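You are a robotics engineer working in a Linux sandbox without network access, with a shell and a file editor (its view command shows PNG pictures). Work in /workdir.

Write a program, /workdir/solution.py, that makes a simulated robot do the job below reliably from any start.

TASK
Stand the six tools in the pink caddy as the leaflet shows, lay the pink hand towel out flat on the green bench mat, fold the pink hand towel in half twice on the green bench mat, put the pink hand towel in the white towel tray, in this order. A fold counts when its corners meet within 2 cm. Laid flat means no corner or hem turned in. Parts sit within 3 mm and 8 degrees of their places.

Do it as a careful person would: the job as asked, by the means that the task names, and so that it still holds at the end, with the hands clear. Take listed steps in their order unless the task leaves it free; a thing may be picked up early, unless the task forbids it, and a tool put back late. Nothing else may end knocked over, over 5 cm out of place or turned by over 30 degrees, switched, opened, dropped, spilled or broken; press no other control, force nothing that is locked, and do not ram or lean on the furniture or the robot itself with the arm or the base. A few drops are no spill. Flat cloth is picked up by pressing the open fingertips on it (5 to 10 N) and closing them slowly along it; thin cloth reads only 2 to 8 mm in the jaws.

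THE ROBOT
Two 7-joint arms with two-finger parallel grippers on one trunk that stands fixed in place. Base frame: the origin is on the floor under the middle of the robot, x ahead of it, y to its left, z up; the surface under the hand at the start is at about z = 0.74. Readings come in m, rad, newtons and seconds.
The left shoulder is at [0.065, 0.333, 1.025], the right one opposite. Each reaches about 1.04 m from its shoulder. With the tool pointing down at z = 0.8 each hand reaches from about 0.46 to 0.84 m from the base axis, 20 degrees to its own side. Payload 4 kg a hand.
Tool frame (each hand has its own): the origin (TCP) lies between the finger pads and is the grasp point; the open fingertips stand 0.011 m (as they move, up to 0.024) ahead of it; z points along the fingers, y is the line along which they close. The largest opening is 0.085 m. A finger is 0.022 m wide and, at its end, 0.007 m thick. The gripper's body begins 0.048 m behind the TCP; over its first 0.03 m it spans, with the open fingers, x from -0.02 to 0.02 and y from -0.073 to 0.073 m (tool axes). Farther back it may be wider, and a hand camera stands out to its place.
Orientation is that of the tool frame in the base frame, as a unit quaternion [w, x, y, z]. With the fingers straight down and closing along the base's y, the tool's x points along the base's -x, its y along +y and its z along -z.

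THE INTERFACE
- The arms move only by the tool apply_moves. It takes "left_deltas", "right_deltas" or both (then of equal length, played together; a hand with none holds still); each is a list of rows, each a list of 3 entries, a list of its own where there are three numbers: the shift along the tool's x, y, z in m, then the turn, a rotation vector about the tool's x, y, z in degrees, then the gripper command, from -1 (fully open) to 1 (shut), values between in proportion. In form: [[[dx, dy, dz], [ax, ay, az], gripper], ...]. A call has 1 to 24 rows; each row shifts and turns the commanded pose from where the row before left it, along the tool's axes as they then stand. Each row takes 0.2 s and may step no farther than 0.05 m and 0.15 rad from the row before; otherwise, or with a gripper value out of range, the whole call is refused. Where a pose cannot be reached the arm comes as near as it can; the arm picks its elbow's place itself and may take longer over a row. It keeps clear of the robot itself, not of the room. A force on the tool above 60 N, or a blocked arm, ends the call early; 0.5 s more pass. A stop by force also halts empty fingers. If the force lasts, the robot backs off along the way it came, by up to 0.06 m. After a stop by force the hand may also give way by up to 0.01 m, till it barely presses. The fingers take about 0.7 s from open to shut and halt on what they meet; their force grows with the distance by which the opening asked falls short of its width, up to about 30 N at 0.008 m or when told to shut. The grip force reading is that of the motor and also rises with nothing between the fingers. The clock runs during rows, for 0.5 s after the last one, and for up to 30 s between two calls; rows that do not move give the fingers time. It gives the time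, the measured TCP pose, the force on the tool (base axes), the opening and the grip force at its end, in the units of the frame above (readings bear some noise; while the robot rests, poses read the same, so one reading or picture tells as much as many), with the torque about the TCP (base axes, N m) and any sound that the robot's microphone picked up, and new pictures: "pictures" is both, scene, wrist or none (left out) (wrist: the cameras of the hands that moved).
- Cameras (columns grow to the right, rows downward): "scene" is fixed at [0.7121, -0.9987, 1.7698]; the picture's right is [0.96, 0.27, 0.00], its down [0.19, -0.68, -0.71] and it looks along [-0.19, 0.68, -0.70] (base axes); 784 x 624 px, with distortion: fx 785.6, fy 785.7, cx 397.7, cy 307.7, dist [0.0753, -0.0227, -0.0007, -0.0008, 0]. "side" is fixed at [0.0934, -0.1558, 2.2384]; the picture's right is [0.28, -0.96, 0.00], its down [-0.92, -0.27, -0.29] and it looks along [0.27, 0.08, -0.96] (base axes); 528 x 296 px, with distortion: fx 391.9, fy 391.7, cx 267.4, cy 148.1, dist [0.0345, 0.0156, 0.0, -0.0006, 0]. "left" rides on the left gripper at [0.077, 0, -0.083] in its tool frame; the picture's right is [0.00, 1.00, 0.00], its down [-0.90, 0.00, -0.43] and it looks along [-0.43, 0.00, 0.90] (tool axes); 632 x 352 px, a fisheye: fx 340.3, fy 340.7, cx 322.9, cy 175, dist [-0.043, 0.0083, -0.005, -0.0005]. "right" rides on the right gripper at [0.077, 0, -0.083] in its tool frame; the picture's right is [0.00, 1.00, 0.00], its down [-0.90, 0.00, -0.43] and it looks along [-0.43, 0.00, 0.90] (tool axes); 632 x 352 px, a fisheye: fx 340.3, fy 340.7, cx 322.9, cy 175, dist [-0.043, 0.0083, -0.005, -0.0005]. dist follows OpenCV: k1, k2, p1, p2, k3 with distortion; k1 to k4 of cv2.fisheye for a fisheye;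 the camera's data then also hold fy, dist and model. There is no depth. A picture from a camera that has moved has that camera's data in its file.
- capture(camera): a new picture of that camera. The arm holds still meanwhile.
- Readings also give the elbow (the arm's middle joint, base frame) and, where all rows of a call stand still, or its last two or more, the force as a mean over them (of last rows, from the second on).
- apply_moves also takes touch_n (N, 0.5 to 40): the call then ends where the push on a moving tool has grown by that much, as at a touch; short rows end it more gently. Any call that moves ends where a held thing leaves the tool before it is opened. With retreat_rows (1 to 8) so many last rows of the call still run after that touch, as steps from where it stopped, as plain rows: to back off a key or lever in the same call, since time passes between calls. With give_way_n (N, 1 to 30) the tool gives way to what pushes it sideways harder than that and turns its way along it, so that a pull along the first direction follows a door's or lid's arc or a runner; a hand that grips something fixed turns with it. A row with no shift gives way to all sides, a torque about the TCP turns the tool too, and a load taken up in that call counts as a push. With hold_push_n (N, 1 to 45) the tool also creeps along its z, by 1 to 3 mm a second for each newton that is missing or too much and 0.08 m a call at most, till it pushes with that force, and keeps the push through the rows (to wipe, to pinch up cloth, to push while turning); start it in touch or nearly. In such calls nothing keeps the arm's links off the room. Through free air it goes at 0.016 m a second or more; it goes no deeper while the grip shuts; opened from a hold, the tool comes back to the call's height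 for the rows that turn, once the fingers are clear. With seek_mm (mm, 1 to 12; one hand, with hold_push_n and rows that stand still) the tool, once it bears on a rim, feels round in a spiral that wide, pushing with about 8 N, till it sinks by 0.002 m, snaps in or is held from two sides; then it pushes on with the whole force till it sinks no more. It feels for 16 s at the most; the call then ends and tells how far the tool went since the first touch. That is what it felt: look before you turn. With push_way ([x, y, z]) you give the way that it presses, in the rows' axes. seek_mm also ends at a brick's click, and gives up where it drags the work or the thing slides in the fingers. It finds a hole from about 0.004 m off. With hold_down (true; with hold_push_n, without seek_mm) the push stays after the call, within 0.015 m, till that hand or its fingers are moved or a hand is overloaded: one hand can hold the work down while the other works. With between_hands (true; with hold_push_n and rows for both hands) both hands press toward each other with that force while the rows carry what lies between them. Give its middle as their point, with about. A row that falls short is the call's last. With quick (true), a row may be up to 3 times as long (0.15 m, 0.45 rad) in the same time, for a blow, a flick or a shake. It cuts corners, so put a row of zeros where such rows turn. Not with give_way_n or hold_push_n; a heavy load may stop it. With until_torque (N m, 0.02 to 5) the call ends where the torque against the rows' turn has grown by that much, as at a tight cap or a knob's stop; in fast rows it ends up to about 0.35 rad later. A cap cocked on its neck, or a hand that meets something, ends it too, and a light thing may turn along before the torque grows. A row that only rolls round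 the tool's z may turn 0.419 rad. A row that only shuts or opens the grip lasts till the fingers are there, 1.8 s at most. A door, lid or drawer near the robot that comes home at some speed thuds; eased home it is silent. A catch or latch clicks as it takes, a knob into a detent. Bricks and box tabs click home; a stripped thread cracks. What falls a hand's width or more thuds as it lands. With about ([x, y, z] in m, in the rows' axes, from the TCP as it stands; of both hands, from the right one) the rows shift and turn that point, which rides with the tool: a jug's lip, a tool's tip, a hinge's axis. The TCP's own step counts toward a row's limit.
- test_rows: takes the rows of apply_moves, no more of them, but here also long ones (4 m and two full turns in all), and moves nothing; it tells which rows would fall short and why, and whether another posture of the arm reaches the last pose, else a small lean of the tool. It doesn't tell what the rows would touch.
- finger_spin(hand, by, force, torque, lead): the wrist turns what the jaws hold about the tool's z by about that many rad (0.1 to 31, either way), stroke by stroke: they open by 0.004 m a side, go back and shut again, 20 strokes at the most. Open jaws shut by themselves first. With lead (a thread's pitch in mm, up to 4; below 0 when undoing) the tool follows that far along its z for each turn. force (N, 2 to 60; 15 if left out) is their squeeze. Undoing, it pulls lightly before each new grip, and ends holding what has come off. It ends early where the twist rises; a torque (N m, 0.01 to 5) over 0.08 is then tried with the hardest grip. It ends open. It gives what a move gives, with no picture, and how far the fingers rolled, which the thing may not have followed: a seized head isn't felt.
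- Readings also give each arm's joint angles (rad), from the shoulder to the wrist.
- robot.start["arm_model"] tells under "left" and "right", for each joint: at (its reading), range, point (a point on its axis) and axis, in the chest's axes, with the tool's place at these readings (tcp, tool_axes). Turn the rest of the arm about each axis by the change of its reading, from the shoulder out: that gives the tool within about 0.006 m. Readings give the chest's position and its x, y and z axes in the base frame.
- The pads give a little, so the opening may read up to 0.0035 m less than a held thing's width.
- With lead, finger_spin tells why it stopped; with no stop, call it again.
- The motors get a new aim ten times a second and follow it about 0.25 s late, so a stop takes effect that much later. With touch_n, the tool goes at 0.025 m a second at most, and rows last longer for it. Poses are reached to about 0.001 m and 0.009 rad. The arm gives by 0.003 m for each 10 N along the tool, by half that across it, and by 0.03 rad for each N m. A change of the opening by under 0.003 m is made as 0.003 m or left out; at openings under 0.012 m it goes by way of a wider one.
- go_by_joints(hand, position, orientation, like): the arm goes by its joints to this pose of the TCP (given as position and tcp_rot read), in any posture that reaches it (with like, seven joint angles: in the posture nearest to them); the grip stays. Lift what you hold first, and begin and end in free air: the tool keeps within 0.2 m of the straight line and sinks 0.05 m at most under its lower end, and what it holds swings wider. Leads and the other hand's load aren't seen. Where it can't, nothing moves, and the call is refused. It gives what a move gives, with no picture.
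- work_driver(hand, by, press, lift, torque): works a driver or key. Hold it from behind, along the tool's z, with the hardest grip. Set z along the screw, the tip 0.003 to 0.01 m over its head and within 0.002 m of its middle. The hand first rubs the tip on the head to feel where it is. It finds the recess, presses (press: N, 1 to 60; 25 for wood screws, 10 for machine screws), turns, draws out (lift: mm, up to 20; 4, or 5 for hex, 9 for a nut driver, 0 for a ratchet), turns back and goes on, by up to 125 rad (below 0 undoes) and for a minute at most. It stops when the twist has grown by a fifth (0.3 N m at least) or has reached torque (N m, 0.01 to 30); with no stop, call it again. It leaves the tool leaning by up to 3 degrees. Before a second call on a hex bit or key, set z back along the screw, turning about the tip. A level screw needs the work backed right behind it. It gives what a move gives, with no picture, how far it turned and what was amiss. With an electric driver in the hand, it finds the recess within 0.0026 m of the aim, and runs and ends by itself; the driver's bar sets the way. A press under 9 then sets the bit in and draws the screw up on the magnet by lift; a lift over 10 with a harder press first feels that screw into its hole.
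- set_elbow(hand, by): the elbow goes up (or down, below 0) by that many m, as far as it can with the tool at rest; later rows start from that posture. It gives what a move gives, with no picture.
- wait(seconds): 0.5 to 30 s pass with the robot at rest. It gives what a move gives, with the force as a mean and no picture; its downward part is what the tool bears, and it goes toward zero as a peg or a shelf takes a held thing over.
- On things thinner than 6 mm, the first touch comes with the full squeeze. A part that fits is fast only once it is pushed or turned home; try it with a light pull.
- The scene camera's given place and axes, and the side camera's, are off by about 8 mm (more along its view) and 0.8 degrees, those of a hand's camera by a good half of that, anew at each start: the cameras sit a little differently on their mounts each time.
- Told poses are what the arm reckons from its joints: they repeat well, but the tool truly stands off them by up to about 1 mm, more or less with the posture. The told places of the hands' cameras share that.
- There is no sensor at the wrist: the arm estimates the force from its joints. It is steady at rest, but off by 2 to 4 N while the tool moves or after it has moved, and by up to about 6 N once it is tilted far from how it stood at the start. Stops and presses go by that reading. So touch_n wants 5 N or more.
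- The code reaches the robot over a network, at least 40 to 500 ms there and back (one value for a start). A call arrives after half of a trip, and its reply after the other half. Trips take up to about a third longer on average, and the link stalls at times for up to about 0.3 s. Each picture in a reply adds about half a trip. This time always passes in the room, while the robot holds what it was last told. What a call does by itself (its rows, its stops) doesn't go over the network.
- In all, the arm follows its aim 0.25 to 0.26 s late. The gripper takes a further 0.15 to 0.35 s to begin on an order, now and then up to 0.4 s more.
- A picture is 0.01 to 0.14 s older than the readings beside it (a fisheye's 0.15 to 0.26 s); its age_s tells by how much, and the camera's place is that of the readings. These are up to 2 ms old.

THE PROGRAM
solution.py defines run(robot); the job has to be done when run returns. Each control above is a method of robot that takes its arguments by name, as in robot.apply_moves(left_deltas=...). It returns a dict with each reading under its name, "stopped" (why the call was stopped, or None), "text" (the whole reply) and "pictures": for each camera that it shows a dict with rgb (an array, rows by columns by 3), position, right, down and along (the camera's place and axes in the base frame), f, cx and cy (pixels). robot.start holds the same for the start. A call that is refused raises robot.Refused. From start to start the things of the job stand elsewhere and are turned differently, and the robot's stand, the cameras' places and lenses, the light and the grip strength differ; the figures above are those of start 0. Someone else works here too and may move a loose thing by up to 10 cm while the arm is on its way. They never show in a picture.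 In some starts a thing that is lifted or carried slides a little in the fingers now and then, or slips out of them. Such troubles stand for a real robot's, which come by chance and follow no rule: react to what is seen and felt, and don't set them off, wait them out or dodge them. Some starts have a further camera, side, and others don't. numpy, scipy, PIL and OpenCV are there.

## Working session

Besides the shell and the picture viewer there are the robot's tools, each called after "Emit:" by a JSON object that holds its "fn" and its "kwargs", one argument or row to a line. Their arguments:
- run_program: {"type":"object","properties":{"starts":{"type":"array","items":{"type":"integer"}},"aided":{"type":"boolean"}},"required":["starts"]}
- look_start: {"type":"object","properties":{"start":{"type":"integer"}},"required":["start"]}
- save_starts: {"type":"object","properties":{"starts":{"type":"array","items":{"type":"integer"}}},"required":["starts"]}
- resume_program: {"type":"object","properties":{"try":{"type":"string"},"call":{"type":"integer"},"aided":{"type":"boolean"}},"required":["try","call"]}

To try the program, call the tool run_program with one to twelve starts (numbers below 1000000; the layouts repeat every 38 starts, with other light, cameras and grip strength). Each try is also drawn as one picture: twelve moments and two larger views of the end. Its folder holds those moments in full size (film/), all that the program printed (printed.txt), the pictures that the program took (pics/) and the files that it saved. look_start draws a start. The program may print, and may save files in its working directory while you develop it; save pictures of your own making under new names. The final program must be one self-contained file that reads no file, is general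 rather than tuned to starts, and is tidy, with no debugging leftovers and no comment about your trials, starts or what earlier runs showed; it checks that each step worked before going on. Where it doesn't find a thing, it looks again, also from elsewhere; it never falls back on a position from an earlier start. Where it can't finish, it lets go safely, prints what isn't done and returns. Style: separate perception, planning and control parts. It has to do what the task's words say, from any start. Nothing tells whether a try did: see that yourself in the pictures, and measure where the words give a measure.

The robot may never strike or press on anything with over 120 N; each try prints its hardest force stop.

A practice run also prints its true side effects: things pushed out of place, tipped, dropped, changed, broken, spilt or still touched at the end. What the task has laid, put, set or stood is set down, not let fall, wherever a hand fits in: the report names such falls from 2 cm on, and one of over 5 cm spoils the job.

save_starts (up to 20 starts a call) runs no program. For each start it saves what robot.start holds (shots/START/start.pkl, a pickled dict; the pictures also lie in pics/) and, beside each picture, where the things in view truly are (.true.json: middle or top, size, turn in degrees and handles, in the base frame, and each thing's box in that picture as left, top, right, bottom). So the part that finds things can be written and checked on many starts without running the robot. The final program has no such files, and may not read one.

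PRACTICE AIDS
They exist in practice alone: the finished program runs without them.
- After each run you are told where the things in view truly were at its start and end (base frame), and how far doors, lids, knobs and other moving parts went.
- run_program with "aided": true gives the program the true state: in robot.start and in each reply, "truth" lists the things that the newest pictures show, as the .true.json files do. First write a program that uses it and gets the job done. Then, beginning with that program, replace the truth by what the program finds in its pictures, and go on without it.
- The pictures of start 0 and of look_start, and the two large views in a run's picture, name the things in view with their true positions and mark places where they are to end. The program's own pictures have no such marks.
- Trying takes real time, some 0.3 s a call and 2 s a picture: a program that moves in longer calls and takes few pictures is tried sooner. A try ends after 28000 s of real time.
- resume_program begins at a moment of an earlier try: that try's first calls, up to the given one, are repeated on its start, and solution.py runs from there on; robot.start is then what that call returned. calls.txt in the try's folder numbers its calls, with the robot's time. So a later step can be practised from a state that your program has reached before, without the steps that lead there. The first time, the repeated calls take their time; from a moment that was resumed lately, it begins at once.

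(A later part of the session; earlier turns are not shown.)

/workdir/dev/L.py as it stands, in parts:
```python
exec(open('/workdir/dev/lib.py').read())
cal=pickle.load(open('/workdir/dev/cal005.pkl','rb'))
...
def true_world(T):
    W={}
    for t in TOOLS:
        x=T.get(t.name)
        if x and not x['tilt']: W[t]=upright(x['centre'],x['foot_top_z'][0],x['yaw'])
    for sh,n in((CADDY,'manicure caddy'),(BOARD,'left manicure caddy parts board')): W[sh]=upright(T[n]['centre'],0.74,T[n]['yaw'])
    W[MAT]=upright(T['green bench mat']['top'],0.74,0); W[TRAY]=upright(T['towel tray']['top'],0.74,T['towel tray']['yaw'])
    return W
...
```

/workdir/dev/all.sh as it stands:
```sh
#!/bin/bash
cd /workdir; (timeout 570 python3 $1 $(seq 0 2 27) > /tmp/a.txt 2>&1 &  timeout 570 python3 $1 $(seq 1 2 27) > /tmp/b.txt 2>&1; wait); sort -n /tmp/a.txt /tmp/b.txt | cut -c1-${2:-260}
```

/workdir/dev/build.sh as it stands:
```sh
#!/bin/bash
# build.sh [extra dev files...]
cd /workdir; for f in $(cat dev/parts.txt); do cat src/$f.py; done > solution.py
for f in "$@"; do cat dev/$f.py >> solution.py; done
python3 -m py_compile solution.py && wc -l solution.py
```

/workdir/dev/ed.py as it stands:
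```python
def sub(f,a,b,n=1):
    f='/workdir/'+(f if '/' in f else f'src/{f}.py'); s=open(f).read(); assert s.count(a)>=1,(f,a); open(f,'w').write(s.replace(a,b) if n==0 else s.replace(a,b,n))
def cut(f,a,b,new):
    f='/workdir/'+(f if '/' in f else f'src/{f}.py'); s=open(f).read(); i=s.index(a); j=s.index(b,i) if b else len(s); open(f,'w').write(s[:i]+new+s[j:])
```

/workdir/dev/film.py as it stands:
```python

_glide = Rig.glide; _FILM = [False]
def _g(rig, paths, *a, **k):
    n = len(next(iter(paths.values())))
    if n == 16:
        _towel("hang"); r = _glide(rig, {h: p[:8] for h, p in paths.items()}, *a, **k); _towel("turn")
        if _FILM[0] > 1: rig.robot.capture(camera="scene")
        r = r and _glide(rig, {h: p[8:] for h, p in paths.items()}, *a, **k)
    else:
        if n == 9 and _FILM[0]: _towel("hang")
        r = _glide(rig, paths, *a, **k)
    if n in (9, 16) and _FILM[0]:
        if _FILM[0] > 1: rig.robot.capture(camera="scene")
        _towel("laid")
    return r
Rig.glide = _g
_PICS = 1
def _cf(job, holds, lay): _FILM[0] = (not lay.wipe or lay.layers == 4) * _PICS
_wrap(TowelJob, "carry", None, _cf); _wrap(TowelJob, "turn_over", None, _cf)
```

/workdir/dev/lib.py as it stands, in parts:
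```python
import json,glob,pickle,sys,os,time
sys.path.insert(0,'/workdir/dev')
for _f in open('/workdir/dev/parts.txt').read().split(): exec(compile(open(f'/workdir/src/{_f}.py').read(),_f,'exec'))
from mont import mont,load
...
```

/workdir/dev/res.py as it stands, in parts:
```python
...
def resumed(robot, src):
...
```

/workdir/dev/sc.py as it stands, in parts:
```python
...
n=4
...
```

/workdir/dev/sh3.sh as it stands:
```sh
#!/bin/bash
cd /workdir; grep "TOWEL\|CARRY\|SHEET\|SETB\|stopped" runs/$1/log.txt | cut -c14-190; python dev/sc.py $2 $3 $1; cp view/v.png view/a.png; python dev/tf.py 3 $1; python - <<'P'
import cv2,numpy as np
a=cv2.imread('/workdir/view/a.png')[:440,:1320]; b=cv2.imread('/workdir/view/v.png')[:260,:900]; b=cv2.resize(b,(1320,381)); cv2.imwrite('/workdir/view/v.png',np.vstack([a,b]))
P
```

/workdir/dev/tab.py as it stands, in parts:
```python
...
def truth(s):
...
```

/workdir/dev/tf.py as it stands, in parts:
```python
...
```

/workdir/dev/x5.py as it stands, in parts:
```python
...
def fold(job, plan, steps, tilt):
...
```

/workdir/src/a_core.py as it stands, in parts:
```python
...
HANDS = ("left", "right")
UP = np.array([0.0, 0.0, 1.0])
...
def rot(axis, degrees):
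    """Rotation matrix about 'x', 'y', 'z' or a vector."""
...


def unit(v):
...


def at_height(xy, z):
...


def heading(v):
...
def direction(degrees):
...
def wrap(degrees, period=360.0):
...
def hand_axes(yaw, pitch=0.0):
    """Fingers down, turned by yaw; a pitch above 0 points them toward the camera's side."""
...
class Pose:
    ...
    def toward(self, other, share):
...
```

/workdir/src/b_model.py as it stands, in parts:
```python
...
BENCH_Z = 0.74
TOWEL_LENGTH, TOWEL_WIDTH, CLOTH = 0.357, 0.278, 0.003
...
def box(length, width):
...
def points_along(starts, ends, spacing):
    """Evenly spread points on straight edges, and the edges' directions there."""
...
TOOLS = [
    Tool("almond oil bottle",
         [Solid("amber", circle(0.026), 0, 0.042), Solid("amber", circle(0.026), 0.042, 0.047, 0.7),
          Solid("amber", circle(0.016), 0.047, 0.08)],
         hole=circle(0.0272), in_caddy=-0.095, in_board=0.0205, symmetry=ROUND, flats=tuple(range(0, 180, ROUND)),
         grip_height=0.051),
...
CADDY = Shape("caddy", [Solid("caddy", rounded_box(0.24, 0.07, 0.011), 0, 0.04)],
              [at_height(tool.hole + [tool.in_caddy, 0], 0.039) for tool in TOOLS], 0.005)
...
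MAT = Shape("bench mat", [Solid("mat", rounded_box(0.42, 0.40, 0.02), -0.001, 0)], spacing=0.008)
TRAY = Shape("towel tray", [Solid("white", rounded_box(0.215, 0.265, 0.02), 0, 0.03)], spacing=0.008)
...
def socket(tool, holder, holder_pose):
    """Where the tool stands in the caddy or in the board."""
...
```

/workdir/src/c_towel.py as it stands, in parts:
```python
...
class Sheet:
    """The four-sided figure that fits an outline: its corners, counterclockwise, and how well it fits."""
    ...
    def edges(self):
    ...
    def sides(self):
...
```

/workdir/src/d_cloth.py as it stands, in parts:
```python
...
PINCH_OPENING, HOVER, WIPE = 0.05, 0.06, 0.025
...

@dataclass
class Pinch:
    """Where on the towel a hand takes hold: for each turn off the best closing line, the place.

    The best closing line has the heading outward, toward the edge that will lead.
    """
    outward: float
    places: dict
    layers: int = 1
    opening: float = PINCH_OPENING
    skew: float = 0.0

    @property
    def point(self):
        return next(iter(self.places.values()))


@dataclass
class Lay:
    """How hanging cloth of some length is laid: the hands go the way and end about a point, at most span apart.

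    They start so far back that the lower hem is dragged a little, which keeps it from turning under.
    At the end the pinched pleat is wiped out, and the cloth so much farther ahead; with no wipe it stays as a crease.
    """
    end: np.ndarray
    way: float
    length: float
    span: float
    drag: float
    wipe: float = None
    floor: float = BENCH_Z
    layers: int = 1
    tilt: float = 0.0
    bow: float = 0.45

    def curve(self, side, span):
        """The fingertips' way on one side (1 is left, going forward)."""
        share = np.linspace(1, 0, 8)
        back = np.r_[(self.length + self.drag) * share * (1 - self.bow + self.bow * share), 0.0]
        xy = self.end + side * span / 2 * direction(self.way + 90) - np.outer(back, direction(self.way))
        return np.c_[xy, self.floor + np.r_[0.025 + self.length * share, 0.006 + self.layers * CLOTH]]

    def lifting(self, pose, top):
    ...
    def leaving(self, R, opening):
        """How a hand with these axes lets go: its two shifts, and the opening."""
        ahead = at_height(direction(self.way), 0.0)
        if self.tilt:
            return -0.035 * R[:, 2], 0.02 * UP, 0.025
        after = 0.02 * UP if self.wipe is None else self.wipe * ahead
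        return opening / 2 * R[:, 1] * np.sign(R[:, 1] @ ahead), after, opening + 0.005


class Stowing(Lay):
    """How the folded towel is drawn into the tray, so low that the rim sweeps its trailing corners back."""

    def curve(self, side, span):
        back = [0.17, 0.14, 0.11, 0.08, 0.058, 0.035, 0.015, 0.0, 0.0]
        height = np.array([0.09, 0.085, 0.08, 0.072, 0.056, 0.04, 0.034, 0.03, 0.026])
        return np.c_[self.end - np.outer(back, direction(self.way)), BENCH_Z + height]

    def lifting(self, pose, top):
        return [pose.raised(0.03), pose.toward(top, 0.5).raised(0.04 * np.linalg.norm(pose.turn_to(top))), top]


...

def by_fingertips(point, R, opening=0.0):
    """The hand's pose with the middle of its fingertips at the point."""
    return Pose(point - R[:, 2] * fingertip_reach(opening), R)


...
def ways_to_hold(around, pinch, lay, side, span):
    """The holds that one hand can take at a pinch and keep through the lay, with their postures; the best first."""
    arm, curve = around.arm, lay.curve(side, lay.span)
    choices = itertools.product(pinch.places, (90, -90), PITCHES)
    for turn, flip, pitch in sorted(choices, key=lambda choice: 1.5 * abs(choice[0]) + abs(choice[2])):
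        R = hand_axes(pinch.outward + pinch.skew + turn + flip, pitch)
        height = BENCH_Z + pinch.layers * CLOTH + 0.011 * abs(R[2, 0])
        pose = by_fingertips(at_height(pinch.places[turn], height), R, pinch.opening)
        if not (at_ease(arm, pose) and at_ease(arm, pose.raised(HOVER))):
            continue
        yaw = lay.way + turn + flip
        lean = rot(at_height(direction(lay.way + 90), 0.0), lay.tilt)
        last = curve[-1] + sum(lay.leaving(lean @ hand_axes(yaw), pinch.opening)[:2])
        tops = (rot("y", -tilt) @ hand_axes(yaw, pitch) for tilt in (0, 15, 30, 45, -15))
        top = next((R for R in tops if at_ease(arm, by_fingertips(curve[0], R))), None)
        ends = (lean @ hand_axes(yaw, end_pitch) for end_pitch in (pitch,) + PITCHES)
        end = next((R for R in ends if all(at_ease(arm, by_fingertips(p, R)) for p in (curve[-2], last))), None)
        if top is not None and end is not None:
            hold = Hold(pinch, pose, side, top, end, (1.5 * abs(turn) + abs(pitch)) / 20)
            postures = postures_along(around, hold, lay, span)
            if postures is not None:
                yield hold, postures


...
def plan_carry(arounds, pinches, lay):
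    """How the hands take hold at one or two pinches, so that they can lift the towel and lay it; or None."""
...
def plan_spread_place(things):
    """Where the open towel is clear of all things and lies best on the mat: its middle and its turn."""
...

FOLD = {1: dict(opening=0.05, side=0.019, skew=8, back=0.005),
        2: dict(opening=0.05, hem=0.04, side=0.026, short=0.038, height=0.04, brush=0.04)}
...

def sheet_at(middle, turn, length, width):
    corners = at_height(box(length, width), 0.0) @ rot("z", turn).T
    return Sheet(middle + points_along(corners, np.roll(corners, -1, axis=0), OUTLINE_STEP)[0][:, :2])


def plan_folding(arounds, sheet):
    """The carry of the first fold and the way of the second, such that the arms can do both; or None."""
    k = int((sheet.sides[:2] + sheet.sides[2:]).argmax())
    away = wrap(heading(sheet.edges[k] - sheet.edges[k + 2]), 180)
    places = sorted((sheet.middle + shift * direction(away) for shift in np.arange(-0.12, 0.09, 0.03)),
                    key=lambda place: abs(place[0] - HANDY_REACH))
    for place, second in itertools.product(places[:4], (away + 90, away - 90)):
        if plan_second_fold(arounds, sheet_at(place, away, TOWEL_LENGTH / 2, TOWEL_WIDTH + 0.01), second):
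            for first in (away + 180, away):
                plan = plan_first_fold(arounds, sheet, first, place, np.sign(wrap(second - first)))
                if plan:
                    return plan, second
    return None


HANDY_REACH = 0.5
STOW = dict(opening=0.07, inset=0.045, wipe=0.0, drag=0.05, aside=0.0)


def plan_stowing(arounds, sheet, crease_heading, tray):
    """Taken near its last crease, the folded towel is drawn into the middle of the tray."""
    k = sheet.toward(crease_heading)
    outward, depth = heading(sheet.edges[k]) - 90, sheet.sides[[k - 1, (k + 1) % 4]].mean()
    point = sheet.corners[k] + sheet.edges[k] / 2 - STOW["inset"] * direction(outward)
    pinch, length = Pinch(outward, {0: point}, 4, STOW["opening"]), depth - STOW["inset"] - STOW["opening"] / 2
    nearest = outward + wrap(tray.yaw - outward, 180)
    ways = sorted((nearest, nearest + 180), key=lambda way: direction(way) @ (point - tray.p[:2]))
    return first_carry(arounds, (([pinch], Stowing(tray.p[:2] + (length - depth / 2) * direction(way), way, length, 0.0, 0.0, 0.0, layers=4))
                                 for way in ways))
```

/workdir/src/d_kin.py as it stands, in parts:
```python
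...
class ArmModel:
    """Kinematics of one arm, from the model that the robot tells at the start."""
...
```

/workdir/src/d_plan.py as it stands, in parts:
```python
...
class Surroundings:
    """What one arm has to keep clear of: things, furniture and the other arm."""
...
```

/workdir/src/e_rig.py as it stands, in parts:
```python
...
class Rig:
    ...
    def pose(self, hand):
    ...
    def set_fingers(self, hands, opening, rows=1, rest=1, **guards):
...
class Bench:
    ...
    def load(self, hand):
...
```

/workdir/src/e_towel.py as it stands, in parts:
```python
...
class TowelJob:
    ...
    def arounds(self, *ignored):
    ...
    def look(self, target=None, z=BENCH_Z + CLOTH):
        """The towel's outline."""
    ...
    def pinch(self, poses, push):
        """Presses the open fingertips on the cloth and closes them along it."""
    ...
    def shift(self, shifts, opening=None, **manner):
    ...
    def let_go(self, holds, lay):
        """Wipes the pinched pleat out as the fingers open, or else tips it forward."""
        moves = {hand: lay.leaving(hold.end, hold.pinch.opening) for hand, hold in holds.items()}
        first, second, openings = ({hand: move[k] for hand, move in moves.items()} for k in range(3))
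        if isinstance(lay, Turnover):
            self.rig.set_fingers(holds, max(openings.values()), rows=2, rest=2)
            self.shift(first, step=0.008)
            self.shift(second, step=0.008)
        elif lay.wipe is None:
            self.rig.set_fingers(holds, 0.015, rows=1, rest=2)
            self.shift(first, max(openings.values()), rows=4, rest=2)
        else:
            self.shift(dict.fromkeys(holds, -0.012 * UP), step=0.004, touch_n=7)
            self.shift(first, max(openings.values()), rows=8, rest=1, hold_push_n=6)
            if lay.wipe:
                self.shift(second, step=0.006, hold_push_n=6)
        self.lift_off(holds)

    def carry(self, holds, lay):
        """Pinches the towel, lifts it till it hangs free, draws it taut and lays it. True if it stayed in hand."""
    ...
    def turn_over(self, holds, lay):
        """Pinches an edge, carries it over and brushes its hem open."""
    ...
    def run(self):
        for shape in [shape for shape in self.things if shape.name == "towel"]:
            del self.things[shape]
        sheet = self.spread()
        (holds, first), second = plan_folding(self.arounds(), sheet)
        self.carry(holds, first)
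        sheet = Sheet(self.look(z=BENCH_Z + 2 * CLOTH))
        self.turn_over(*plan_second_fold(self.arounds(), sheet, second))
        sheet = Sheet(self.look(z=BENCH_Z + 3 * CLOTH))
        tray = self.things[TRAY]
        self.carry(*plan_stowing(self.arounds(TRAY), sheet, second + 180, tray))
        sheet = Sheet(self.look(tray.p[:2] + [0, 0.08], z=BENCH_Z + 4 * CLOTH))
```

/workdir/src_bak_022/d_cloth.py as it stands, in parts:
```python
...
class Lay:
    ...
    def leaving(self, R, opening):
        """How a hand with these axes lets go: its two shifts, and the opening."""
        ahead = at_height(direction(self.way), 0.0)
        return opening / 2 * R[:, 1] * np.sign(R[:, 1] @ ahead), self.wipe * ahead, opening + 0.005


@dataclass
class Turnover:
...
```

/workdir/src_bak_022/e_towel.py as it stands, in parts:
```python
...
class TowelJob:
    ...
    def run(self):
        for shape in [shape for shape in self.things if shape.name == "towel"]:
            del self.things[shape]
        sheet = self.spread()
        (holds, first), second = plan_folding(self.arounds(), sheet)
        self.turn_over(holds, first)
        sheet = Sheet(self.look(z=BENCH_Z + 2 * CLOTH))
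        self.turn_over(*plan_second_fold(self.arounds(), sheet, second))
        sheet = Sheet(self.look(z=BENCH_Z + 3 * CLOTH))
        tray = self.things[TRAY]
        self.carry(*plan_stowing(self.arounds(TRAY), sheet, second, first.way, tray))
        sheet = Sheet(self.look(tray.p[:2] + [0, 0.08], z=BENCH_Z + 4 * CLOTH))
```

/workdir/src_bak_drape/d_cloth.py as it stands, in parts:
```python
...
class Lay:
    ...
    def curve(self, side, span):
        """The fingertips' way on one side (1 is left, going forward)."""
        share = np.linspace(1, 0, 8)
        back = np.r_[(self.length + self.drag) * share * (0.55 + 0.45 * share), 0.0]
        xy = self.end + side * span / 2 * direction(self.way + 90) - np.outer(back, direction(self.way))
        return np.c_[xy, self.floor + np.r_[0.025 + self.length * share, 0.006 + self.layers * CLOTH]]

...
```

```bash
cd /workdir && cat > /tmp/e.py <<'P'
import sys; sys.path.insert(0,'/workdir/dev')
from ed import *
sub('d_cloth','''    The best closing line has the heading outward, toward the edge that will lead.
    """''','''    The best closing line has the heading outward, toward the edge that will lead. With a lean
    the rear finger stands lower than the front one.
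    """''')
sub('d_cloth','    skew: float = 0.0\n','    lean: float = 0.0\n')
sub('d_cloth','''    At the end the pinched pleat is wiped out, and the cloth so much farther ahead; with no wipe it stays as a crease.
''','''    At the end the pinched pleat is wiped out, and the cloth so much farther ahead.
''')
sub('d_cloth','''    wipe: float = None
    floor: float = BENCH_Z
    layers: int = 1
    tilt: float = 0.0
    bow: float = 0.45
''','''    wipe: float
''')
sub('d_cloth','(1 - self.bow + self.bow * share)','(0.55 + 0.45 * share)')
sub('d_cloth','self.floor + np.r_[0.025 + self.length * share, 0.006 + self.layers * CLOTH]]','BENCH_Z + np.r_[0.025 + self.length * share, 0.006 + CLOTH]]')
cut('d_cloth','        if self.tilt:','class Stowing','''        return opening / 2 * R[:, 1] * np.sign(R[:, 1] @ ahead), self.wipe * ahead, opening + 0.005


''')
cut('d_cloth','@dataclass\nclass Turnover','def by_fingertips','''@dataclass
class Turnover:
    """How an edge is laid on the opposite one: on each side the fingertips go in an arc from its start.

    At the end they open a little and brush the hem forward, so that it falls flat.
    """
    starts: dict
    travel: np.ndarray
    way: float
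    height: float
    wipe = None

    @property
    def span(self):
        return np.linalg.norm(self.starts[1] - self.starts[-1])

    def curve(self, side, span):
        angle = np.radians(np.linspace(0, 180, 9))
        height = np.linspace(0.012, self.height, 9) + 0.36 * np.linalg.norm(self.travel) * np.sin(angle)
        return np.c_[self.starts[side] + np.outer((1 - np.cos(angle)) / 2, self.travel), BENCH_Z + height]

    def lifting(self, pose, top):
        return [top]

    def leaving(self, R, opening):
        ahead = at_height(direction(self.way), 0.0)
        return 0.045 * ahead - 0.005 * UP, 0.015 * (ahead + UP), 0.03


''')
sub('d_cloth','''        R = hand_axes(pinch.outward + pinch.skew + turn + flip, pitch)
''','''        R = rot(at_height(direction(pinch.outward - 90), 0.0), pinch.lean) @ hand_axes(pinch.outward + turn + flip, pitch)
''')
sub('d_cloth','''        height = BENCH_Z + pinch.layers * CLOTH + 0.011 * abs(R[2, 0])
''','''        height = BENCH_Z + pinch.layers * CLOTH * (0.5 if pinch.lean else 1.0) + 0.011 * abs(R[2, 0])
''')
sub('d_cloth','''        lean = rot(at_height(direction(lay.way + 90), 0.0), lay.tilt)
''','')
sub('d_cloth','lean @ hand_axes','hand_axes',0)
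cut('d_cloth','FOLD = {1','def sheet_at','''@dataclass
class Fold:
    """The measures of a fold: layers taken, the pinches' inset from the sides, the hands' lean and last height."""
    layers: int
    inset: float
    lean: float
    height: float
    short: float = 0.0
    hem: float = 0.02


FIRST_FOLD, SECOND_FOLD = Fold(1, 0.022, 4, 0.026), Fold(2, 0.026, 8, 0.035)
SLIDE, NESTING = 0.02, 0.009


def plan_turnover(arounds, sheet, fold, way, draw=0.0, shift=0.0):
    """The carry that draws the towel back and turns its rear edge over on the one that faces the way; or None.

    The rear fingers stand just off the hem, so that it rides up between the jaws while the towel slides back.
    The edge is laid down with a shift to the left.
    """
    right_front, left_front, left_back, right_back = np.roll(sheet.corners, -sheet.toward(way), axis=0)
    ahead, left = unit(right_front + left_front - left_back - right_back), unit(left_back - right_back)
    points = {1: left_back - fold.inset * left + fold.hem * ahead, -1: right_back + fold.inset * left + fold.hem * ahead}
    length = min((left_front - left_back) @ ahead, (right_front - right_back) @ ahead)
    travel = (length - 2 * fold.hem - PINCH_OPENING / 2 - SLIDE - fold.short) * ahead + shift * left
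    lay = Turnover({side: point - draw * ahead for side, point in points.items()}, travel, heading(ahead), fold.height)
    return plan_carry(arounds, [Pinch(lay.way, {0: point}, fold.layers, lean=fold.lean) for point in points.values()], lay)


def plan_second_fold(arounds, sheet, way):
    return next(filter(None, (plan_turnover(arounds, sheet, SECOND_FOLD, way, draw) for draw in (0.0, 0.04, 0.08))), None)


''')
cut('d_cloth','def plan_folding','HANDY_REACH =','''def plan_folding(arounds, sheet):
    """The carry of the first fold and the way of the second, such that the arms can do both; or None.

    The second fold pushes the inner layers out, so the first lays its half a little toward the second's way.
    """
    k = int((sheet.sides[:2] + sheet.sides[2:]).argmax())
    away = wrap(heading(sheet.edges[k] - sheet.edges[k + 2]), 180)
    options = [(way, draw, second, sheet.middle + (TOWEL_LENGTH / 4 - SLIDE - draw) * direction(way))
               for way in (away, away + 180) for draw in np.arange(0, 0.13, 0.03) for second in (away + 90, away - 90)]
    options.sort(key=lambda o: abs(o[3][0] - HANDY_REACH) + 0.7 * o[1] + 0.1 * (o[2] < away))
    for way, draw, second, place in options:
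        plan = plan_turnover(arounds, sheet, FIRST_FOLD, way, draw, NESTING * np.sign(wrap(second - way)))
        if plan and plan_second_fold(arounds, sheet_at(place, away, TOWEL_LENGTH / 2, TOWEL_WIDTH + NESTING), second):
            return plan, second
    return None


''')
sub('d_cloth','way, length, 0.0, 0.0, 0.0, layers=4)','way, length, 0.0, 0.0, 0.0)')
sub('e_towel','''        elif lay.wipe is None:
            self.rig.set_fingers(holds, 0.015, rows=1, rest=2)
            self.shift(first, max(openings.values()), rows=4, rest=2)
''','')
sub('e_towel','        self.carry(holds, first)\n','        self.turn_over(holds, first)\n')
P
python /tmp/e.py; sed -i 's/or lay.layers == 4//' dev/film.py
cat > dev/t12.py <<'P'
exec(open('/workdir/dev/L.py').read())
def poly(c):
    c=at_height(c,0); return points_along(c,np.roll(c,-1,0),0.002)[0][:,:2]
def desc(p): return 'NONE' if p is None else ' '.join(f"{h[0]}{wrap(H.pose.yaw+180):.0f}c{H.cost:.1f}" for h,H in p[0].items())+f" w{p[1].way:.0f}"
def draw(p): return float((np.mean([x.pinch.point for x in p[0].values()],0)-(p[1].starts[1]+p[1].starts[-1])/2)@direction(p[1].way)) if p else 0
for s in (map(int,sys.argv[1:]) if sys.argv[1:] else range(28)):
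    T=truth(s); W=true_world(T); D=load(s); A={h:ArmModel(D,h) for h in HANDS}; t0=time.time()
    for t in TOOLS: W[t]=socket(t,CADDY,W[CADDY])
    ar={h:Surroundings(A[h],W) for h in HANDS}; pl=plan_spread_place(W)
    at={h:Surroundings(A[h],{k:v for k,v in W.items() if k is not TRAY}) for h in HANDS}
    R=rot('z',pl[1])[:2,:2]; sq=Sheet(poly(pl[0]+box(.357,.278)@R.T)); out=[]
    r=plan_folding(ar,sq); t1=time.time()
    if r:
        p,second=r; f=p[1]; mid=sq.middle+(.069-draw(p))*direction(f.way)
        h=sheet_at(mid,f.way,.178,.288); p2=plan_second_fold(ar,h,second); dr=draw(p2)
        out=[desc(p)+' d%.2f x%.2f'%(draw(p),mid[0]),desc(p2)+' d%.2f'%dr,desc(plan_stowing(at,sheet_at(mid+(.05-dr)*direction(second),second,.14,.178),second+180,W[TRAY]))]
    print(s,W[MAT].p[:2].round(2),' | '.join(out),f"{t1-t0:.0f}s",flush=True)
P
dev/build.sh hooks skip film; cat dev/L.py; dev/all.sh dev/t12.py
```

```text
2360 solution.py
exec(open('/workdir/dev/lib.py').read())
cal=pickle.load(open('/workdir/dev/cal005.pkl','rb'))
TN={t.name:t for t in TOOLS}
def true_world(T):
    W={}
    for t in TOOLS:
        x=T.get(t.name)
        if x and not x['tilt']: W[t]=upright(x['centre'],x['foot_top_z'][0],x['yaw'])
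    for sh,n in((CADDY,'manicure caddy'),(BOARD,'left manicure caddy parts board')): W[sh]=upright(T[n]['centre'],0.74,T[n]['yaw'])
    W[MAT]=upright(T['green bench mat']['top'],0.74,0); W[TRAY]=upright(T['towel tray']['top'],0.74,T['towel tray']['yaw'])
    return W
def overlay(s,sc=2,im=None,col=(0,255,255)):
    if im is None: im=cv2.resize(s.view.rgb,None,fx=sc,fy=sc,interpolation=cv2.INTER_CUBIC)
    for pts,al,c,mid,h in expected_edges(s):
        for u in s.view.project(s.pose.to_world(pts),s.camera): cv2.circle(im,(int((u[0]+.5)*sc),int((u[1]+.5)*sc)),1 if sc>2 else 0,col,-1)
    return im
def draw(v,W,sc=2):
    im=None
    for sh,P in W.items(): im=overlay(Sighting(v,sh,P,without(W,sh)),sc,im)
    return im

def err(P,Q,per=360):
    if P is None: return 'None'
    return f"({(P.p[0]-Q.p[0])*1e3:.1f},{(P.p[1]-Q.p[1])*1e3:.1f},{(P.p[2]-Q.p[2])*1e3:.0f},{wrap(P.yaw-Q.yaw,per):.1f})"

def mkview(src):
    p,me,g,w,H=src; v=View(p,me,g)
    if H is not None: v.blank_out(gripper(w).solids[:6],Pose(*H),3)
    return v
def helds(pat):
    for f in sorted(glob.glob(f'/workdir/runs/{pat}_held.pkl')):
        d=pickle.load(open(f,'rb')); d['f']=f.split('/')[-2][:12]+'/'+f.split('/')[-1][:4]; d['tool']=TN[d['tool']]; d['held']=Pose(*d['held']); d['hand']=Pose(*d['hand']); yield d
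def mount(run):
    l=[x for x in open(rundir(run)+'/log.txt') if ' calibrate' in x][0]; return np.array([float(t) for t in l.split('[')[1].split(']')[0].split()][:6])*1e-3
def views(run,cam='left'):
    P=pics(run,cam); g=View(P[0]).grey; me=mount(run) if cam=='left' else None
    for p in P[1:]:
        v=View(p,me,g); v.file=p['file']; yield v
def crop(im,uv,half,sc):
    im=cv2.copyMakeBorder(im,half*sc,half*sc,half*sc,half*sc,0); x,y=int(uv[0]*sc),int(uv[1]*sc); return im[y:y+2*half*sc,x:x+2*half*sc]
0 [ 0.49 -0.07] l90c0.0 r90c0.0 w0 d0.06 x0.48 | l176c1.2 r180c0.0 w90 d0.00 | r0c0.0 w-100 10s
1 [ 0.64 -0.12]  27s
2 [ 0.64 -0.02] l90c0.0 r90c0.0 w-0 d0.09 x0.60 | r-178c0.6 l4c1.2 w-90 d0.00 | r180c0.0 w86 19s
3 [ 0.64 -0.12] l90c0.0 r90c0.0 w-0 d0.12 x0.57 | r-180c0.0 l4c1.2 w-90 d0.00 | r180c0.0 w245 12s
4 [0.54 0.03]  54s
5 [ 0.69 -0.07]  14s
6 [ 0.64 -0.12] l90c0.0 r90c0.0 w-0 d0.12 x0.57 | r-180c0.0 l4c1.2 w-90 d0.00 | r180c0.0 w269 11s
7 [0.64 0.08]  26s
8 [ 0.54 -0.02] r-90c0.0 l-90c0.0 w180 d0.03 x0.48 | l176c1.2 r180c0.0 w90 d0.00 | r-180c0.0 w-68 2s
9 [0.64 0.08]  26s
10 [ 0.54 -0.02] r-90c0.0 l-90c0.0 w180 d0.03 x0.48 | l176c1.2 r180c0.0 w90 d0.00 | r-180c0.0 w-80 2s
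11 [ 0.59 -0.07] l87c0.0 r87c0.0 w-3 d0.06 x0.58 | r179c0.6 l1c1.2 w-93 d0.00 | r177c0.0 w247 27s
12 [0.54 0.18] r-91c0.6 l-90c0.0 w-180 d0.03 x0.48 | r178c0.6 l-178c0.6 w90 d0.00 | r0c0.0 w-83 2s
13 [ 0.59 -0.07]  25s
14 [ 0.54 -0.02] r-90c0.0 l-90c0.0 w180 d0.03 x0.48 | l176c1.2 r180c0.0 w90 d0.00 | r-180c0.0 w-78 2s
15 [ 0.69 -0.07]  15s
16 [0.59 0.03] r-91c0.6 l-90c0.0 w-180 d0.00 x0.50 | l176c1.2 r180c0.0 w90 d0.00 | r-180c0.0 w-78 2s
17 [ 0.64 -0.02] l90c0.0 r90c0.0 w-0 d0.09 x0.60 | r-178c0.6 l4c1.2 w-90 d0.00 | r180c0.0 w257 18s
18 [ 0.64 -0.07] l93c0.0 r93c0.0 w3 d0.12 x0.57 | l-177c0.0 r7c1.2 w-87 d0.00 | r-177c0.0 w-62 13s
19 [ 0.59 -0.07] r-90c0.0 l-89c0.6 w180 d0.00 x0.50 | l-180c0.0 r4c1.2 w-90 d0.00 | r180c0.0 w243 11s
20 [ 0.44 -0.12] l-91c0.6 r-92c1.2 w-0 d0.00 x0.49 | l-4c1.2 r178c0.6 w90 d0.00 | r-180c0.0 w-62 2s
21 [0.59 0.03] r-91c0.6 l-90c0.0 w-180 d0.00 x0.50 | l176c1.2 r180c0.0 w90 d0.00 | r0c0.0 w-115 2s
22 [ 0.64 -0.07]  22s
23 [0.49 0.13] l91c0.6 r90c0.0 w-0 d0.03 x0.51 | r178c0.6 l-178c0.6 w90 d0.00 | r-180c0.0 w-76 2s
24 [ 0.54 -0.12] r-90c0.0 l-90c0.0 w180 d0.00 x0.45 | NONE d0.00 | r180c0.0 w276 24s
25 [ 0.54 -0.02] r-90c0.0 l-90c0.0 w180 d0.03 x0.48 | l176c1.2 r180c0.0 w90 d0.00 | r0c0.0 w-112 2s
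26 [ 0.49 -0.07] l92c0.6 r93c0.0 w3 d0.12 x0.42 | l-1c1.2 r-179c0.6 w93 d0.00 | r3c0.0 w-118 34s
27 [0.49 0.03] r-90c0.0 l-90c0.0 w180 d0.00 x0.40 | r-0c0.0 l-178c0.6 w90 d0.00 | r0c0.0 w-104 21s
```

```bash
cd /workdir && cat > dev/x6.py <<'P'

_PICS = 2
def run(robot):
    job, sheet = resumed(robot, "/workdir/runs/022_start0/d057_towel.pkl")
    (holds, first), second = plan_folding(job.arounds(), sheet)
    job.turn_over(holds, first)
    sheet = Sheet(job.look(z=BENCH_Z + 2 * CLOTH))
    job.turn_over(*plan_second_fold(job.arounds(), sheet, second))
    sheet = Sheet(job.look(z=BENCH_Z + 3 * CLOTH))
P
dev/build.sh hooks film res x6
```

```text
2381 solution.py
```

Emit:
{"fn": "resume_program", "kwargs": {
  "try": "022_start0",
  "call": 57,
  "aided": true
}}

```text
start 0: the program ran to its end; ended at 310 s after 41 calls; force stops 0; side effects: none; picture: runs/040_start0/film.png
truly, at the start (base frame, m): manicure caddy middle [0.533, 0.343, 0.76], turned -109.0 degrees; almond oil bottle middle [0.381, 0.247, 0.784], turned -99.0 degrees; shine block middle [0.368, 0.167, 0.789], turned -99.0 degrees; glass nail file middle [0.375, 0.206, 0.806], turned -99.0 degrees; dusting brush middle [0.293, 0.296, 0.789], turned 137.0 degrees; corrector pen middle [0.39, 0.287, 0.8], turned -99.0 degrees; balm stick middle [0.395, 0.327, 0.781], turned -99.0 degrees; pink hand towel middle [0.462, -0.126, 0.759], its own corners [[0.44, -0.096, 0.743], [0.394, -0.217, 0.743], [0.635, -0.175, 0.743], [0.504, 0.025, 0.745]], 44% lying open; green bench mat top [0.488, -0.07, 0.74], turned -90.0 degrees; towel tray top [0.527, -0.32, 0.744], turned -100.0 degrees; left manicure caddy parts board middle [0.385, 0.267, 0.752], turned -99.0 degrees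; white towel tray middle [0.527, -0.32, 0.755], turned -100.0 degrees
truly, at the end (base frame, m): manicure caddy middle [0.533, 0.343, 0.76], turned -109.0 degrees; almond oil bottle middle [0.381, 0.247, 0.784], turned -99.0 degrees; shine block middle [0.368, 0.167, 0.789], turned -99.0 degrees; glass nail file middle [0.375, 0.206, 0.806], turned -99.0 degrees; dusting brush middle [0.293, 0.296, 0.789], turned 137.0 degrees; corrector pen middle [0.39, 0.287, 0.8], turned -99.0 degrees; balm stick middle [0.395, 0.327, 0.781], turned -99.0 degrees; pink hand towel middle [0.515, -0.089, 0.752], its own corners [[0.596, -0.163, 0.756], [0.6, -0.154, 0.749], [0.598, -0.148, 0.743], [0.597, -0.148, 0.764]], 27% lying open; green bench mat top [0.488, -0.07, 0.74], turned -90.0 degrees; towel tray top [0.527, -0.32, 0.744], turned -100.0 degrees; white towel tray middle [0.527, -0.32, 0.755], turned -100.0 degrees
```

```bash
cd /workdir && python dev/st.py 040_start0 -v;  dev/sh3.sh 040_start0 0.48 -0.05
```

```text
0 |F1 w0 g4/5 la L-50,-4 R-44,-7 0.53 L+1,-8 R+0,-6 |F2 w-90 g9/7 la +6,+2 -44,-1 -47,-11 =55 ^61 0.27 +6,+2 +15,-2 +0,-1 =15 ^34
CARRY left [0.3084 0.0901 0.7618] yaw 90 cost 0.0 right [ 0.3099 -0.1426  0.7618] yaw 90 cost 0.0 way 0.41968924332046886 end 0 kind F1
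TOWEL hang [[309, 109, 751], [311, -166, 751], [628, -166, 747], [629, 111, 747]] sides [275, 317, 277, 320] diag [421, 422] open 0.95 top 0.769
TOWEL laid [[550, 103, 765], [550, -176, 763], [594, -169, 747], [600, 107, 747]] sides [279, 47, 276, 53] diag [276, 288] open 0.52 top 0.781
TOWEL look [[601, 99, 754], [597, -175, 757], [597, -169, 747], [600, 107, 747]] sides [274, 12, 276, 11] diag [268, 282] open 0.53 top 0.758
SHEET [[425, 109], [424, -169], [598, -175], [602, 110]] sides [278. 174. 285. 176.] dent 3.1 blunt [1. 3. 4. 4.] area 0.497
CARRY right [0.5755 0.0927 0.7632] yaw 180 cost 0.0 left [0.4468 0.0921 0.765 ] yaw 1 cost 0.6 way -90.48793255818718 end 0 kind F2
TOWEL hang [[601, 93, 775], [597, -156, 757], [597, -150, 746], [589, 94, 759]] sides [250, 13, 244, 20] diag [245, 250] open 0.48 top 0.775
TOWEL laid [[597, -104, 801], [600, -154, 753], [598, -148, 745], [587, -101, 786]] sides [69, 10, 63, 18] diag [71, 64] open 0.26 top 0.801
TOWEL look [[596, -163, 756], [600, -154, 749], [598, -148, 743], [597, -148, 764]] sides [12, 9, 21, 17] diag [20, 16] open 0.27 top 0.774
SHEET [[425, -15], [419, -154], [598, -161], [600, -11]] sides [139. 179. 150. 176.] dent 5.0 blunt [3. 6. 5. 3.] area 0.258
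```

View /workdir/view/v.png

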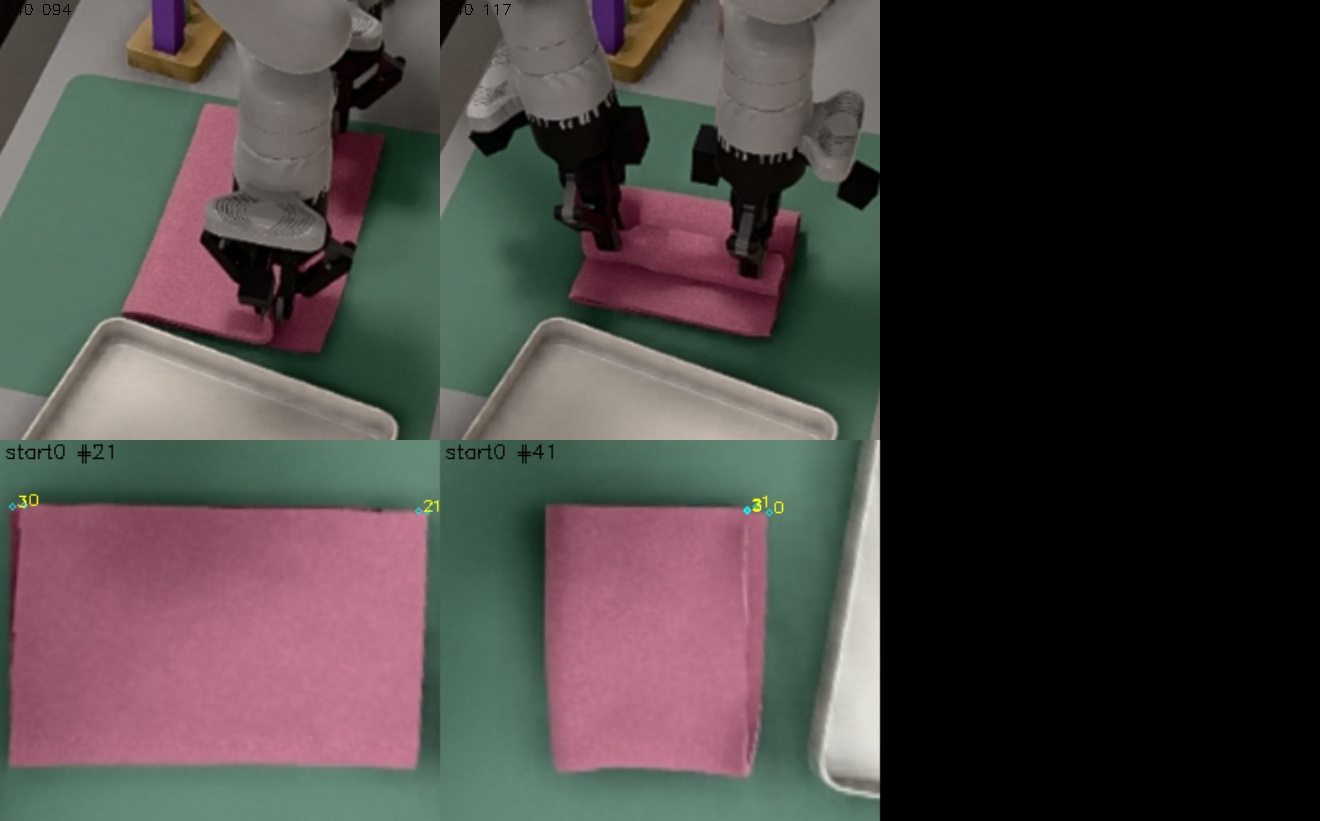

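```bash
cd /workdir && cat > dev/t15.py <<'P'
exec(open('/workdir/dev/L.py').read())
def poly(c):
    c=at_height(c,0); return points_along(c,np.roll(c,-1,0),0.002)[0][:,:2]
for s in (map(int,sys.argv[1:]) if sys.argv[1:] else range(28)):
    if s in (8,10,14,25,21,6,17): continue
    T=truth(s); W=true_world(T); D=load(s); A={h:ArmModel(D,h) for h in HANDS}; t0=time.time()
    for t in TOOLS: W[t]=socket(t,CADDY,W[CADDY])
    ar={h:Surroundings(A[h],W) for h in HANDS}; pl=plan_spread_place(W)
    R=rot('z',pl[1])[:2,:2]; sq=Sheet(poly(pl[0]+box(.357,.278)@R.T)); out=[]
    for way in (0,180): out.append(f"F1w{way} "+''.join('#' if plan_turnover(ar,sq,FIRST_FOLD,way,d) else '.' for d in np.arange(0,.13,.03)))
    for way in (90,-90): out.append(f"F2w{way} "+''.join('#' if plan_second_fold(ar,sheet_at(pl[0]+dx*direction(pl[1]),pl[1],.178,.288),way) else '.' for dx in np.arange(-.14,.08,.03)))
    print(s,W[MAT].p[:2].round(2),(pl[0]-W[MAT].p[:2]).round(3),pl[1],' | '.join(out),f"{time.time()-t0:.0f}s",flush=True)
P
dev/all.sh dev/t15.py; grep -n "FURNITURE\|LEAFLET_SPACE\|ROBOT_STAND" -A3 src/b_model.py | head -40; cat src/d_kin.py
```

```text
0 [ 0.49 -0.07] [-0.02   0.045] 0 F1w0 ##### | F1w180 ##... | F2w90 ..####.. | F2w-90 .###..## 30s
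1 [ 0.64 -0.12] [-0.015  0.045] 0 F1w0 .#### | F1w180 ..... | F2w90 ........ | F2w-90 .#...... 43s
2 [ 0.64 -0.02] [-0.02  0.  ] 0 F1w0 .#### | F1w180 ..... | F2w90 ###..... | F2w-90 ###.#... 33s
3 [ 0.64 -0.12] [-0.02   0.015] 0 F1w0 .#### | F1w180 ..... | F2w90 #....... | F2w-90 #####... 31s
4 [0.54 0.03] [-0.015  0.035] 0 F1w0 ##### | F1w180 ##... | F2w90 ........ | F2w-90 ..#..... 56s
5 [ 0.69 -0.07] [-0.02  -0.005] 0 F1w0 ...## | F1w180 ..... | F2w90 ........ | F2w-90 ##...... 33s
7 [0.64 0.08] [-0.02  0.  ] 0 F1w0 .#### | F1w180 ..... | F2w90 ###..... | F2w-90 #....... 40s
9 [0.64 0.08] [-0.02  0.  ] 0 F1w0 .#### | F1w180 ..... | F2w90 ###..... | F2w-90 #....... 40s
11 [ 0.59 -0.07] [-0.015 -0.005] -3 F1w0 ##### | F1w180 ..... | F2w90 .##..... | F2w-90 ###..#.. 36s
12 [0.54 0.18] [-0.02  0.  ] 0 F1w0 ##### | F1w180 ##... | F2w90 #######. | F2w-90 ....#... 29s
13 [ 0.59 -0.07] [-0.015  0.025] -3 F1w0 .#### | F1w180 ..... | F2w90 ###..... | F2w-90 ........ 44s
15 [ 0.69 -0.07] [-0.015  0.05 ] 0 F1w0 ...## | F1w180 ..... | F2w90 #....... | F2w-90 #.#..... 31s
16 [0.59 0.03] [-0.02 -0.02] 0 F1w0 ##### | F1w180 ###.. | F2w90 #####... | F2w-90 ##...... 37s
18 [ 0.64 -0.07] [-0.015  0.035] 3 F1w0 .#### | F1w180 ..... | F2w90 ##...... | F2w-90 ###..... 35s
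19 [ 0.59 -0.07] [-0.02  0.  ] 0 F1w0 ##### | F1w180 ###.. | F2w90 .##..... | F2w-90 ####.... 38s
20 [ 0.44 -0.12] [-0.02  0.03] 0 F1w0 ###.. | F1w180 ##... | F2w90 ......## | F2w-90 .####.## 40s
22 [ 0.64 -0.07] [-0.015 -0.015] -3 F1w0 ..### | F1w180 ..... | F2w90 .#...... | F2w-90 ##...... 36s
23 [0.49 0.13] [-0.02  0.  ] 0 F1w0 ##### | F1w180 ##... | F2w90 ######## | F2w-90 .....#.. 34s
24 [ 0.54 -0.12] [-0.015  0.055] 0 F1w0 ##### | F1w180 ##... | F2w90 ........ | F2w-90 .##...#. 47s
26 [ 0.49 -0.07] [-0.015  0.03 ] 3 F1w0 ##### | F1w180 #.... | F2w90 ...#.... | F2w-90 #....... 52s
27 [0.49 0.03] [-0.015  0.05 ] 0 F1w0 ##### | F1w180 ##... | F2w90 ...#.... | F2w-90 ........ 54s
212:FURNITURE = Shape("furniture", [block((-1.0, 1.0), (0.62, 0.7), (-0.7, 1.5)),
213-                                block((0.245, 0.6), (-0.7, 0.7), (0.62, 1.5))])
214:LEAFLET_SPACE = Shape("leaflet", [block((0.175, 0.4), (-0.28, 0.36), (0, 0.27), lean=(0.1, 0))])
215:ROBOT_STAND = Shape("stand", [block((-0.3, 0.14), (-0.6, 0.6), (0.5, 0.875))])
216-
217-
218-def socket(tool, holder, holder_pose):


# ======================================================================================
# Planning
# ======================================================================================

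class ArmModel:
    """Kinematics of one arm, from the model that the robot tells at the start."""

    def __init__(self, start, hand):
        model, chest = start["arm_model"][hand], np.array(start["chest position"])
        self.home = np.array(model["at"])
        self.limits = np.array(model["range"])
        self.points = np.array(model["point"]) + chest
        self.axes = unit(model["axis"])
        self.cross = [np.cross(np.eye(3), axis) for axis in self.axes]
        u, _, v = np.linalg.svd(np.array(model["tool_axes"]).T)
        self.tool = Pose(np.array(model["tcp"]) + chest, u @ v)
        self.shoulder = self.points[1]
        self.mirror = -np.sign(self.axes[0][2])

    def forward(self, q):
        """The tool's pose, and each joint's place and axis."""
        R, t = np.eye(3), np.zeros(3)
        points, axes = np.zeros((7, 3)), np.zeros((7, 3))
        for i, (angle, K) in enumerate(zip(q - self.home, self.cross)):
            points[i], axes[i] = R @ self.points[i] + t, R @ self.axes[i]
            R = R + R @ (math.sin(angle) * K + (1 - math.cos(angle)) * K @ K)
            t = points[i] - R @ self.points[i]
        return Pose(t, R) @ self.tool, points, axes

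    def refine(self, pose, q, locked=()):
        """Joint angles near q that reach the pose, or None."""
        q = np.array(q, float)
        for _ in range(25):
            now, points, axes = self.forward(q)
            error = np.r_[pose.p - now.p, 0.3 * now.R @ now.turn_to(pose)]
            if np.linalg.norm(error) < 5e-4:
                return q
            J = np.vstack([np.cross(axes, now.p - points).T, 0.3 * axes.T])
            J[:, list(locked)] = 0
            step = J.T @ np.linalg.solve(J @ J.T + 1e-4 * np.eye(6), error)
            q += step * min(1.0, 0.6 / (np.abs(step).max() + 1e-9))
        return None

    def posture(self, pose, swing=0.0):
        """The elbow-up posture for a pose (swing above 0 moves the elbow inward), or None."""
        wrist = pose.p - TCP_TO_WRIST * pose.R[:, 2] - self.shoulder
        span = np.linalg.norm(wrist)
        if not 0.245 < span < UPPER_ARM + FOREARM - 0.004:
            return None
        bend = math.acos((span ** 2 - UPPER_ARM ** 2 - FOREARM ** 2) / (2 * UPPER_ARM * FOREARM))
        lean = math.acos(wrist[2] / span) - math.asin(FOREARM * math.sin(bend) / span)
        q = np.array([-self.mirror * math.atan2(wrist[1], wrist[0]), lean, swing, bend, 0.0,
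                      max(0.4, math.pi - lean - bend), 0.0])
        now, _, axes = self.forward(q)
        x_now, x_goal = now.R[:, 0], pose.R[:, 0]
        q[6] = math.atan2(np.cross(x_now, x_goal) @ axes[6], x_now @ x_goal)
        q = self.refine(pose, q, locked=[2])
        if q is None:
            return None
        q[[4, 6]] = wrap(q[[4, 6]], 2 * math.pi)
        return q if self.joint_margin(q) > 0.03 else None

    def within_reach(self, pose):
        """The pose, drawn level toward the shoulder as far as the arm's length demands."""
        wrist = pose.p - TCP_TO_WRIST * pose.R[:, 2] - self.shoulder
        room = math.sqrt(max((UPPER_ARM + FOREARM - 0.012) ** 2 - wrist[2] ** 2, 0.0))
        return pose.shifted(unit(wrist * [1, 1, 0]) * min(0.0, room - np.linalg.norm(wrist[:2])))

    def balls(self, q):
        """Centres and radii of balls that cover the arm down to the gripper."""
        tool, points, _ = self.forward(q)
        knots = np.array([points[1], points[3], points[5], tool.to_world([0, 0, -0.2])])
        along = np.linspace(0, 3, 19)
        centres = np.stack([np.interp(along, range(4), knots[:, k]) for k in range(3)], axis=1)
        return centres, np.interp(along, [0, 0.3, 0.7, 1, 1.3, 1.7, 2, 2.5, 3],
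                                  [0.075, 0.055, 0.055, 0.075, 0.052, 0.05, 0.068, 0.052, 0.047])

    def joint_margin(self, q):
        return float(np.minimum(q - self.limits[:, 0], self.limits[:, 1] - q).min())

    def follow(self, q, poses):
        """The postures that the arm takes along straight moves through the poses, or None."""
        postures, now = [], self.forward(q)[0]
        for goal in poses:
            count = steps_between(now, goal, 0.06, 0.3)
            for i in range(count):
                q = self.refine(now.toward(goal, (i + 1) / count), q)
                if q is None or self.joint_margin(q) < 0.03:
                    return None
                postures.append(q)
            now = goal
        return postures


def steps_between(a, b, shift, turn):
    return max(1, math.ceil(np.linalg.norm(b.p - a.p) / shift), math.ceil(np.linalg.norm(a.turn_to(b)) / turn))
```

```bash
cd /workdir && grep -n "" runs/040_start0/calls.txt | sed -n 74,82p | cut -c1-100; ls runs/040_start0; cat > dev/x6.py <<'P'

_PICS = 2
def one_hand(arounds, sheet, fold, way, share):
    right_front, left_front, left_back, right_back = np.roll(sheet.corners, -sheet.toward(way), axis=0)
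    ahead = unit(right_front + left_front - left_back - right_back)
    point = left_back + share * (right_back - left_back) + fold.hem * ahead
    length = min((left_front - left_back) @ ahead, (right_front - right_back) @ ahead)
    travel = (length - 2 * fold.hem - PINCH_OPENING / 2 - SLIDE - fold.short) * ahead
    lay = Turnover({1: point, 0: point, -1: point}, travel, heading(ahead), fold.height)
    return plan_carry(arounds, [Pinch(lay.way, {0: point}, fold.layers, lean=fold.lean)], lay)
def run(robot):
    job, sheet = resumed(robot, "/workdir/runs/040_start0/d021_towel.pkl")
    job.turn_over(*one_hand(job.arounds(), sheet, SECOND_FOLD, -90, {41: 0.5, 42: 0.33}[_RUN]))
    sheet = Sheet(job.look(z=BENCH_Z + 3 * CLOTH))
P
dev/build.sh hooks film res x6
```

```text
74:74 238.5 s apply_moves
75:75 245.4 s go_by_joints
76:76 246.8 s apply_moves
77:77 253.1 s go_by_joints
78:78 253.2 s capture
79:79 255.5 s apply_moves
80:80 266.8 s go_by_joints
81:81 270.3 s go_by_joints
82:82 272.4 s apply_moves
calls.txt
d000_carry.pkl
d021_carry.pkl
d021_towel.pkl
d041_towel.pkl
film
film.png
log.txt
pics
printed.txt
solution.py
2386 solution.py
```

Emit:
{"fn": "resume_program", "kwargs": {
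  "try": "040_start0",
  "call": 78,
  "aided": true
}}

```text
start 0: the program ran to its end; ended at 300 s after 19 calls; force stops 0; side effects: none; picture: runs/041_start0/film.png
truly, at the start (base frame, m): manicure caddy middle [0.533, 0.343, 0.76], turned -109.0 degrees; almond oil bottle middle [0.381, 0.247, 0.784], turned -99.0 degrees; shine block middle [0.368, 0.167, 0.789], turned -99.0 degrees; glass nail file middle [0.375, 0.206, 0.806], turned -99.0 degrees; dusting brush middle [0.293, 0.296, 0.789], turned 137.0 degrees; corrector pen middle [0.39, 0.287, 0.8], turned -99.0 degrees; balm stick middle [0.395, 0.327, 0.781], turned -99.0 degrees; pink hand towel middle [0.462, -0.126, 0.759], its own corners [[0.44, -0.096, 0.743], [0.394, -0.217, 0.743], [0.635, -0.175, 0.743], [0.504, 0.025, 0.745]], 44% lying open; green bench mat top [0.488, -0.07, 0.74], turned -90.0 degrees; towel tray top [0.527, -0.32, 0.744], turned -100.0 degrees; left manicure caddy parts board middle [0.385, 0.267, 0.752], turned -99.0 degrees; white towel tray middle [0.527, -0.32, 0.755], turned -100.0 degrees
truly, at the end (base frame, m): manicure caddy middle [0.533, 0.343, 0.76], turned -109.0 degrees; almond oil bottle middle [0.381, 0.247, 0.784], turned -99.0 degrees; shine block middle [0.368, 0.167, 0.789], turned -99.0 degrees; glass nail file middle [0.375, 0.206, 0.806], turned -99.0 degrees; dusting brush middle [0.293, 0.296, 0.789], turned 137.0 degrees; corrector pen middle [0.39, 0.287, 0.8], turned -99.0 degrees; balm stick middle [0.395, 0.327, 0.781], turned -99.0 degrees; pink hand towel middle [0.514, -0.088, 0.752], its own corners [[0.592, -0.16, 0.756], [0.6, -0.157, 0.75], [0.598, -0.151, 0.743], [0.595, -0.145, 0.761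]], 28% lying open; green bench mat top [0.488, -0.07, 0.74], turned -90.0 degrees; towel tray top [0.527, -0.32, 0.744], turned -100.0 degrees; white towel tray middle [0.527, -0.32, 0.755], turned -100.0 degrees
```

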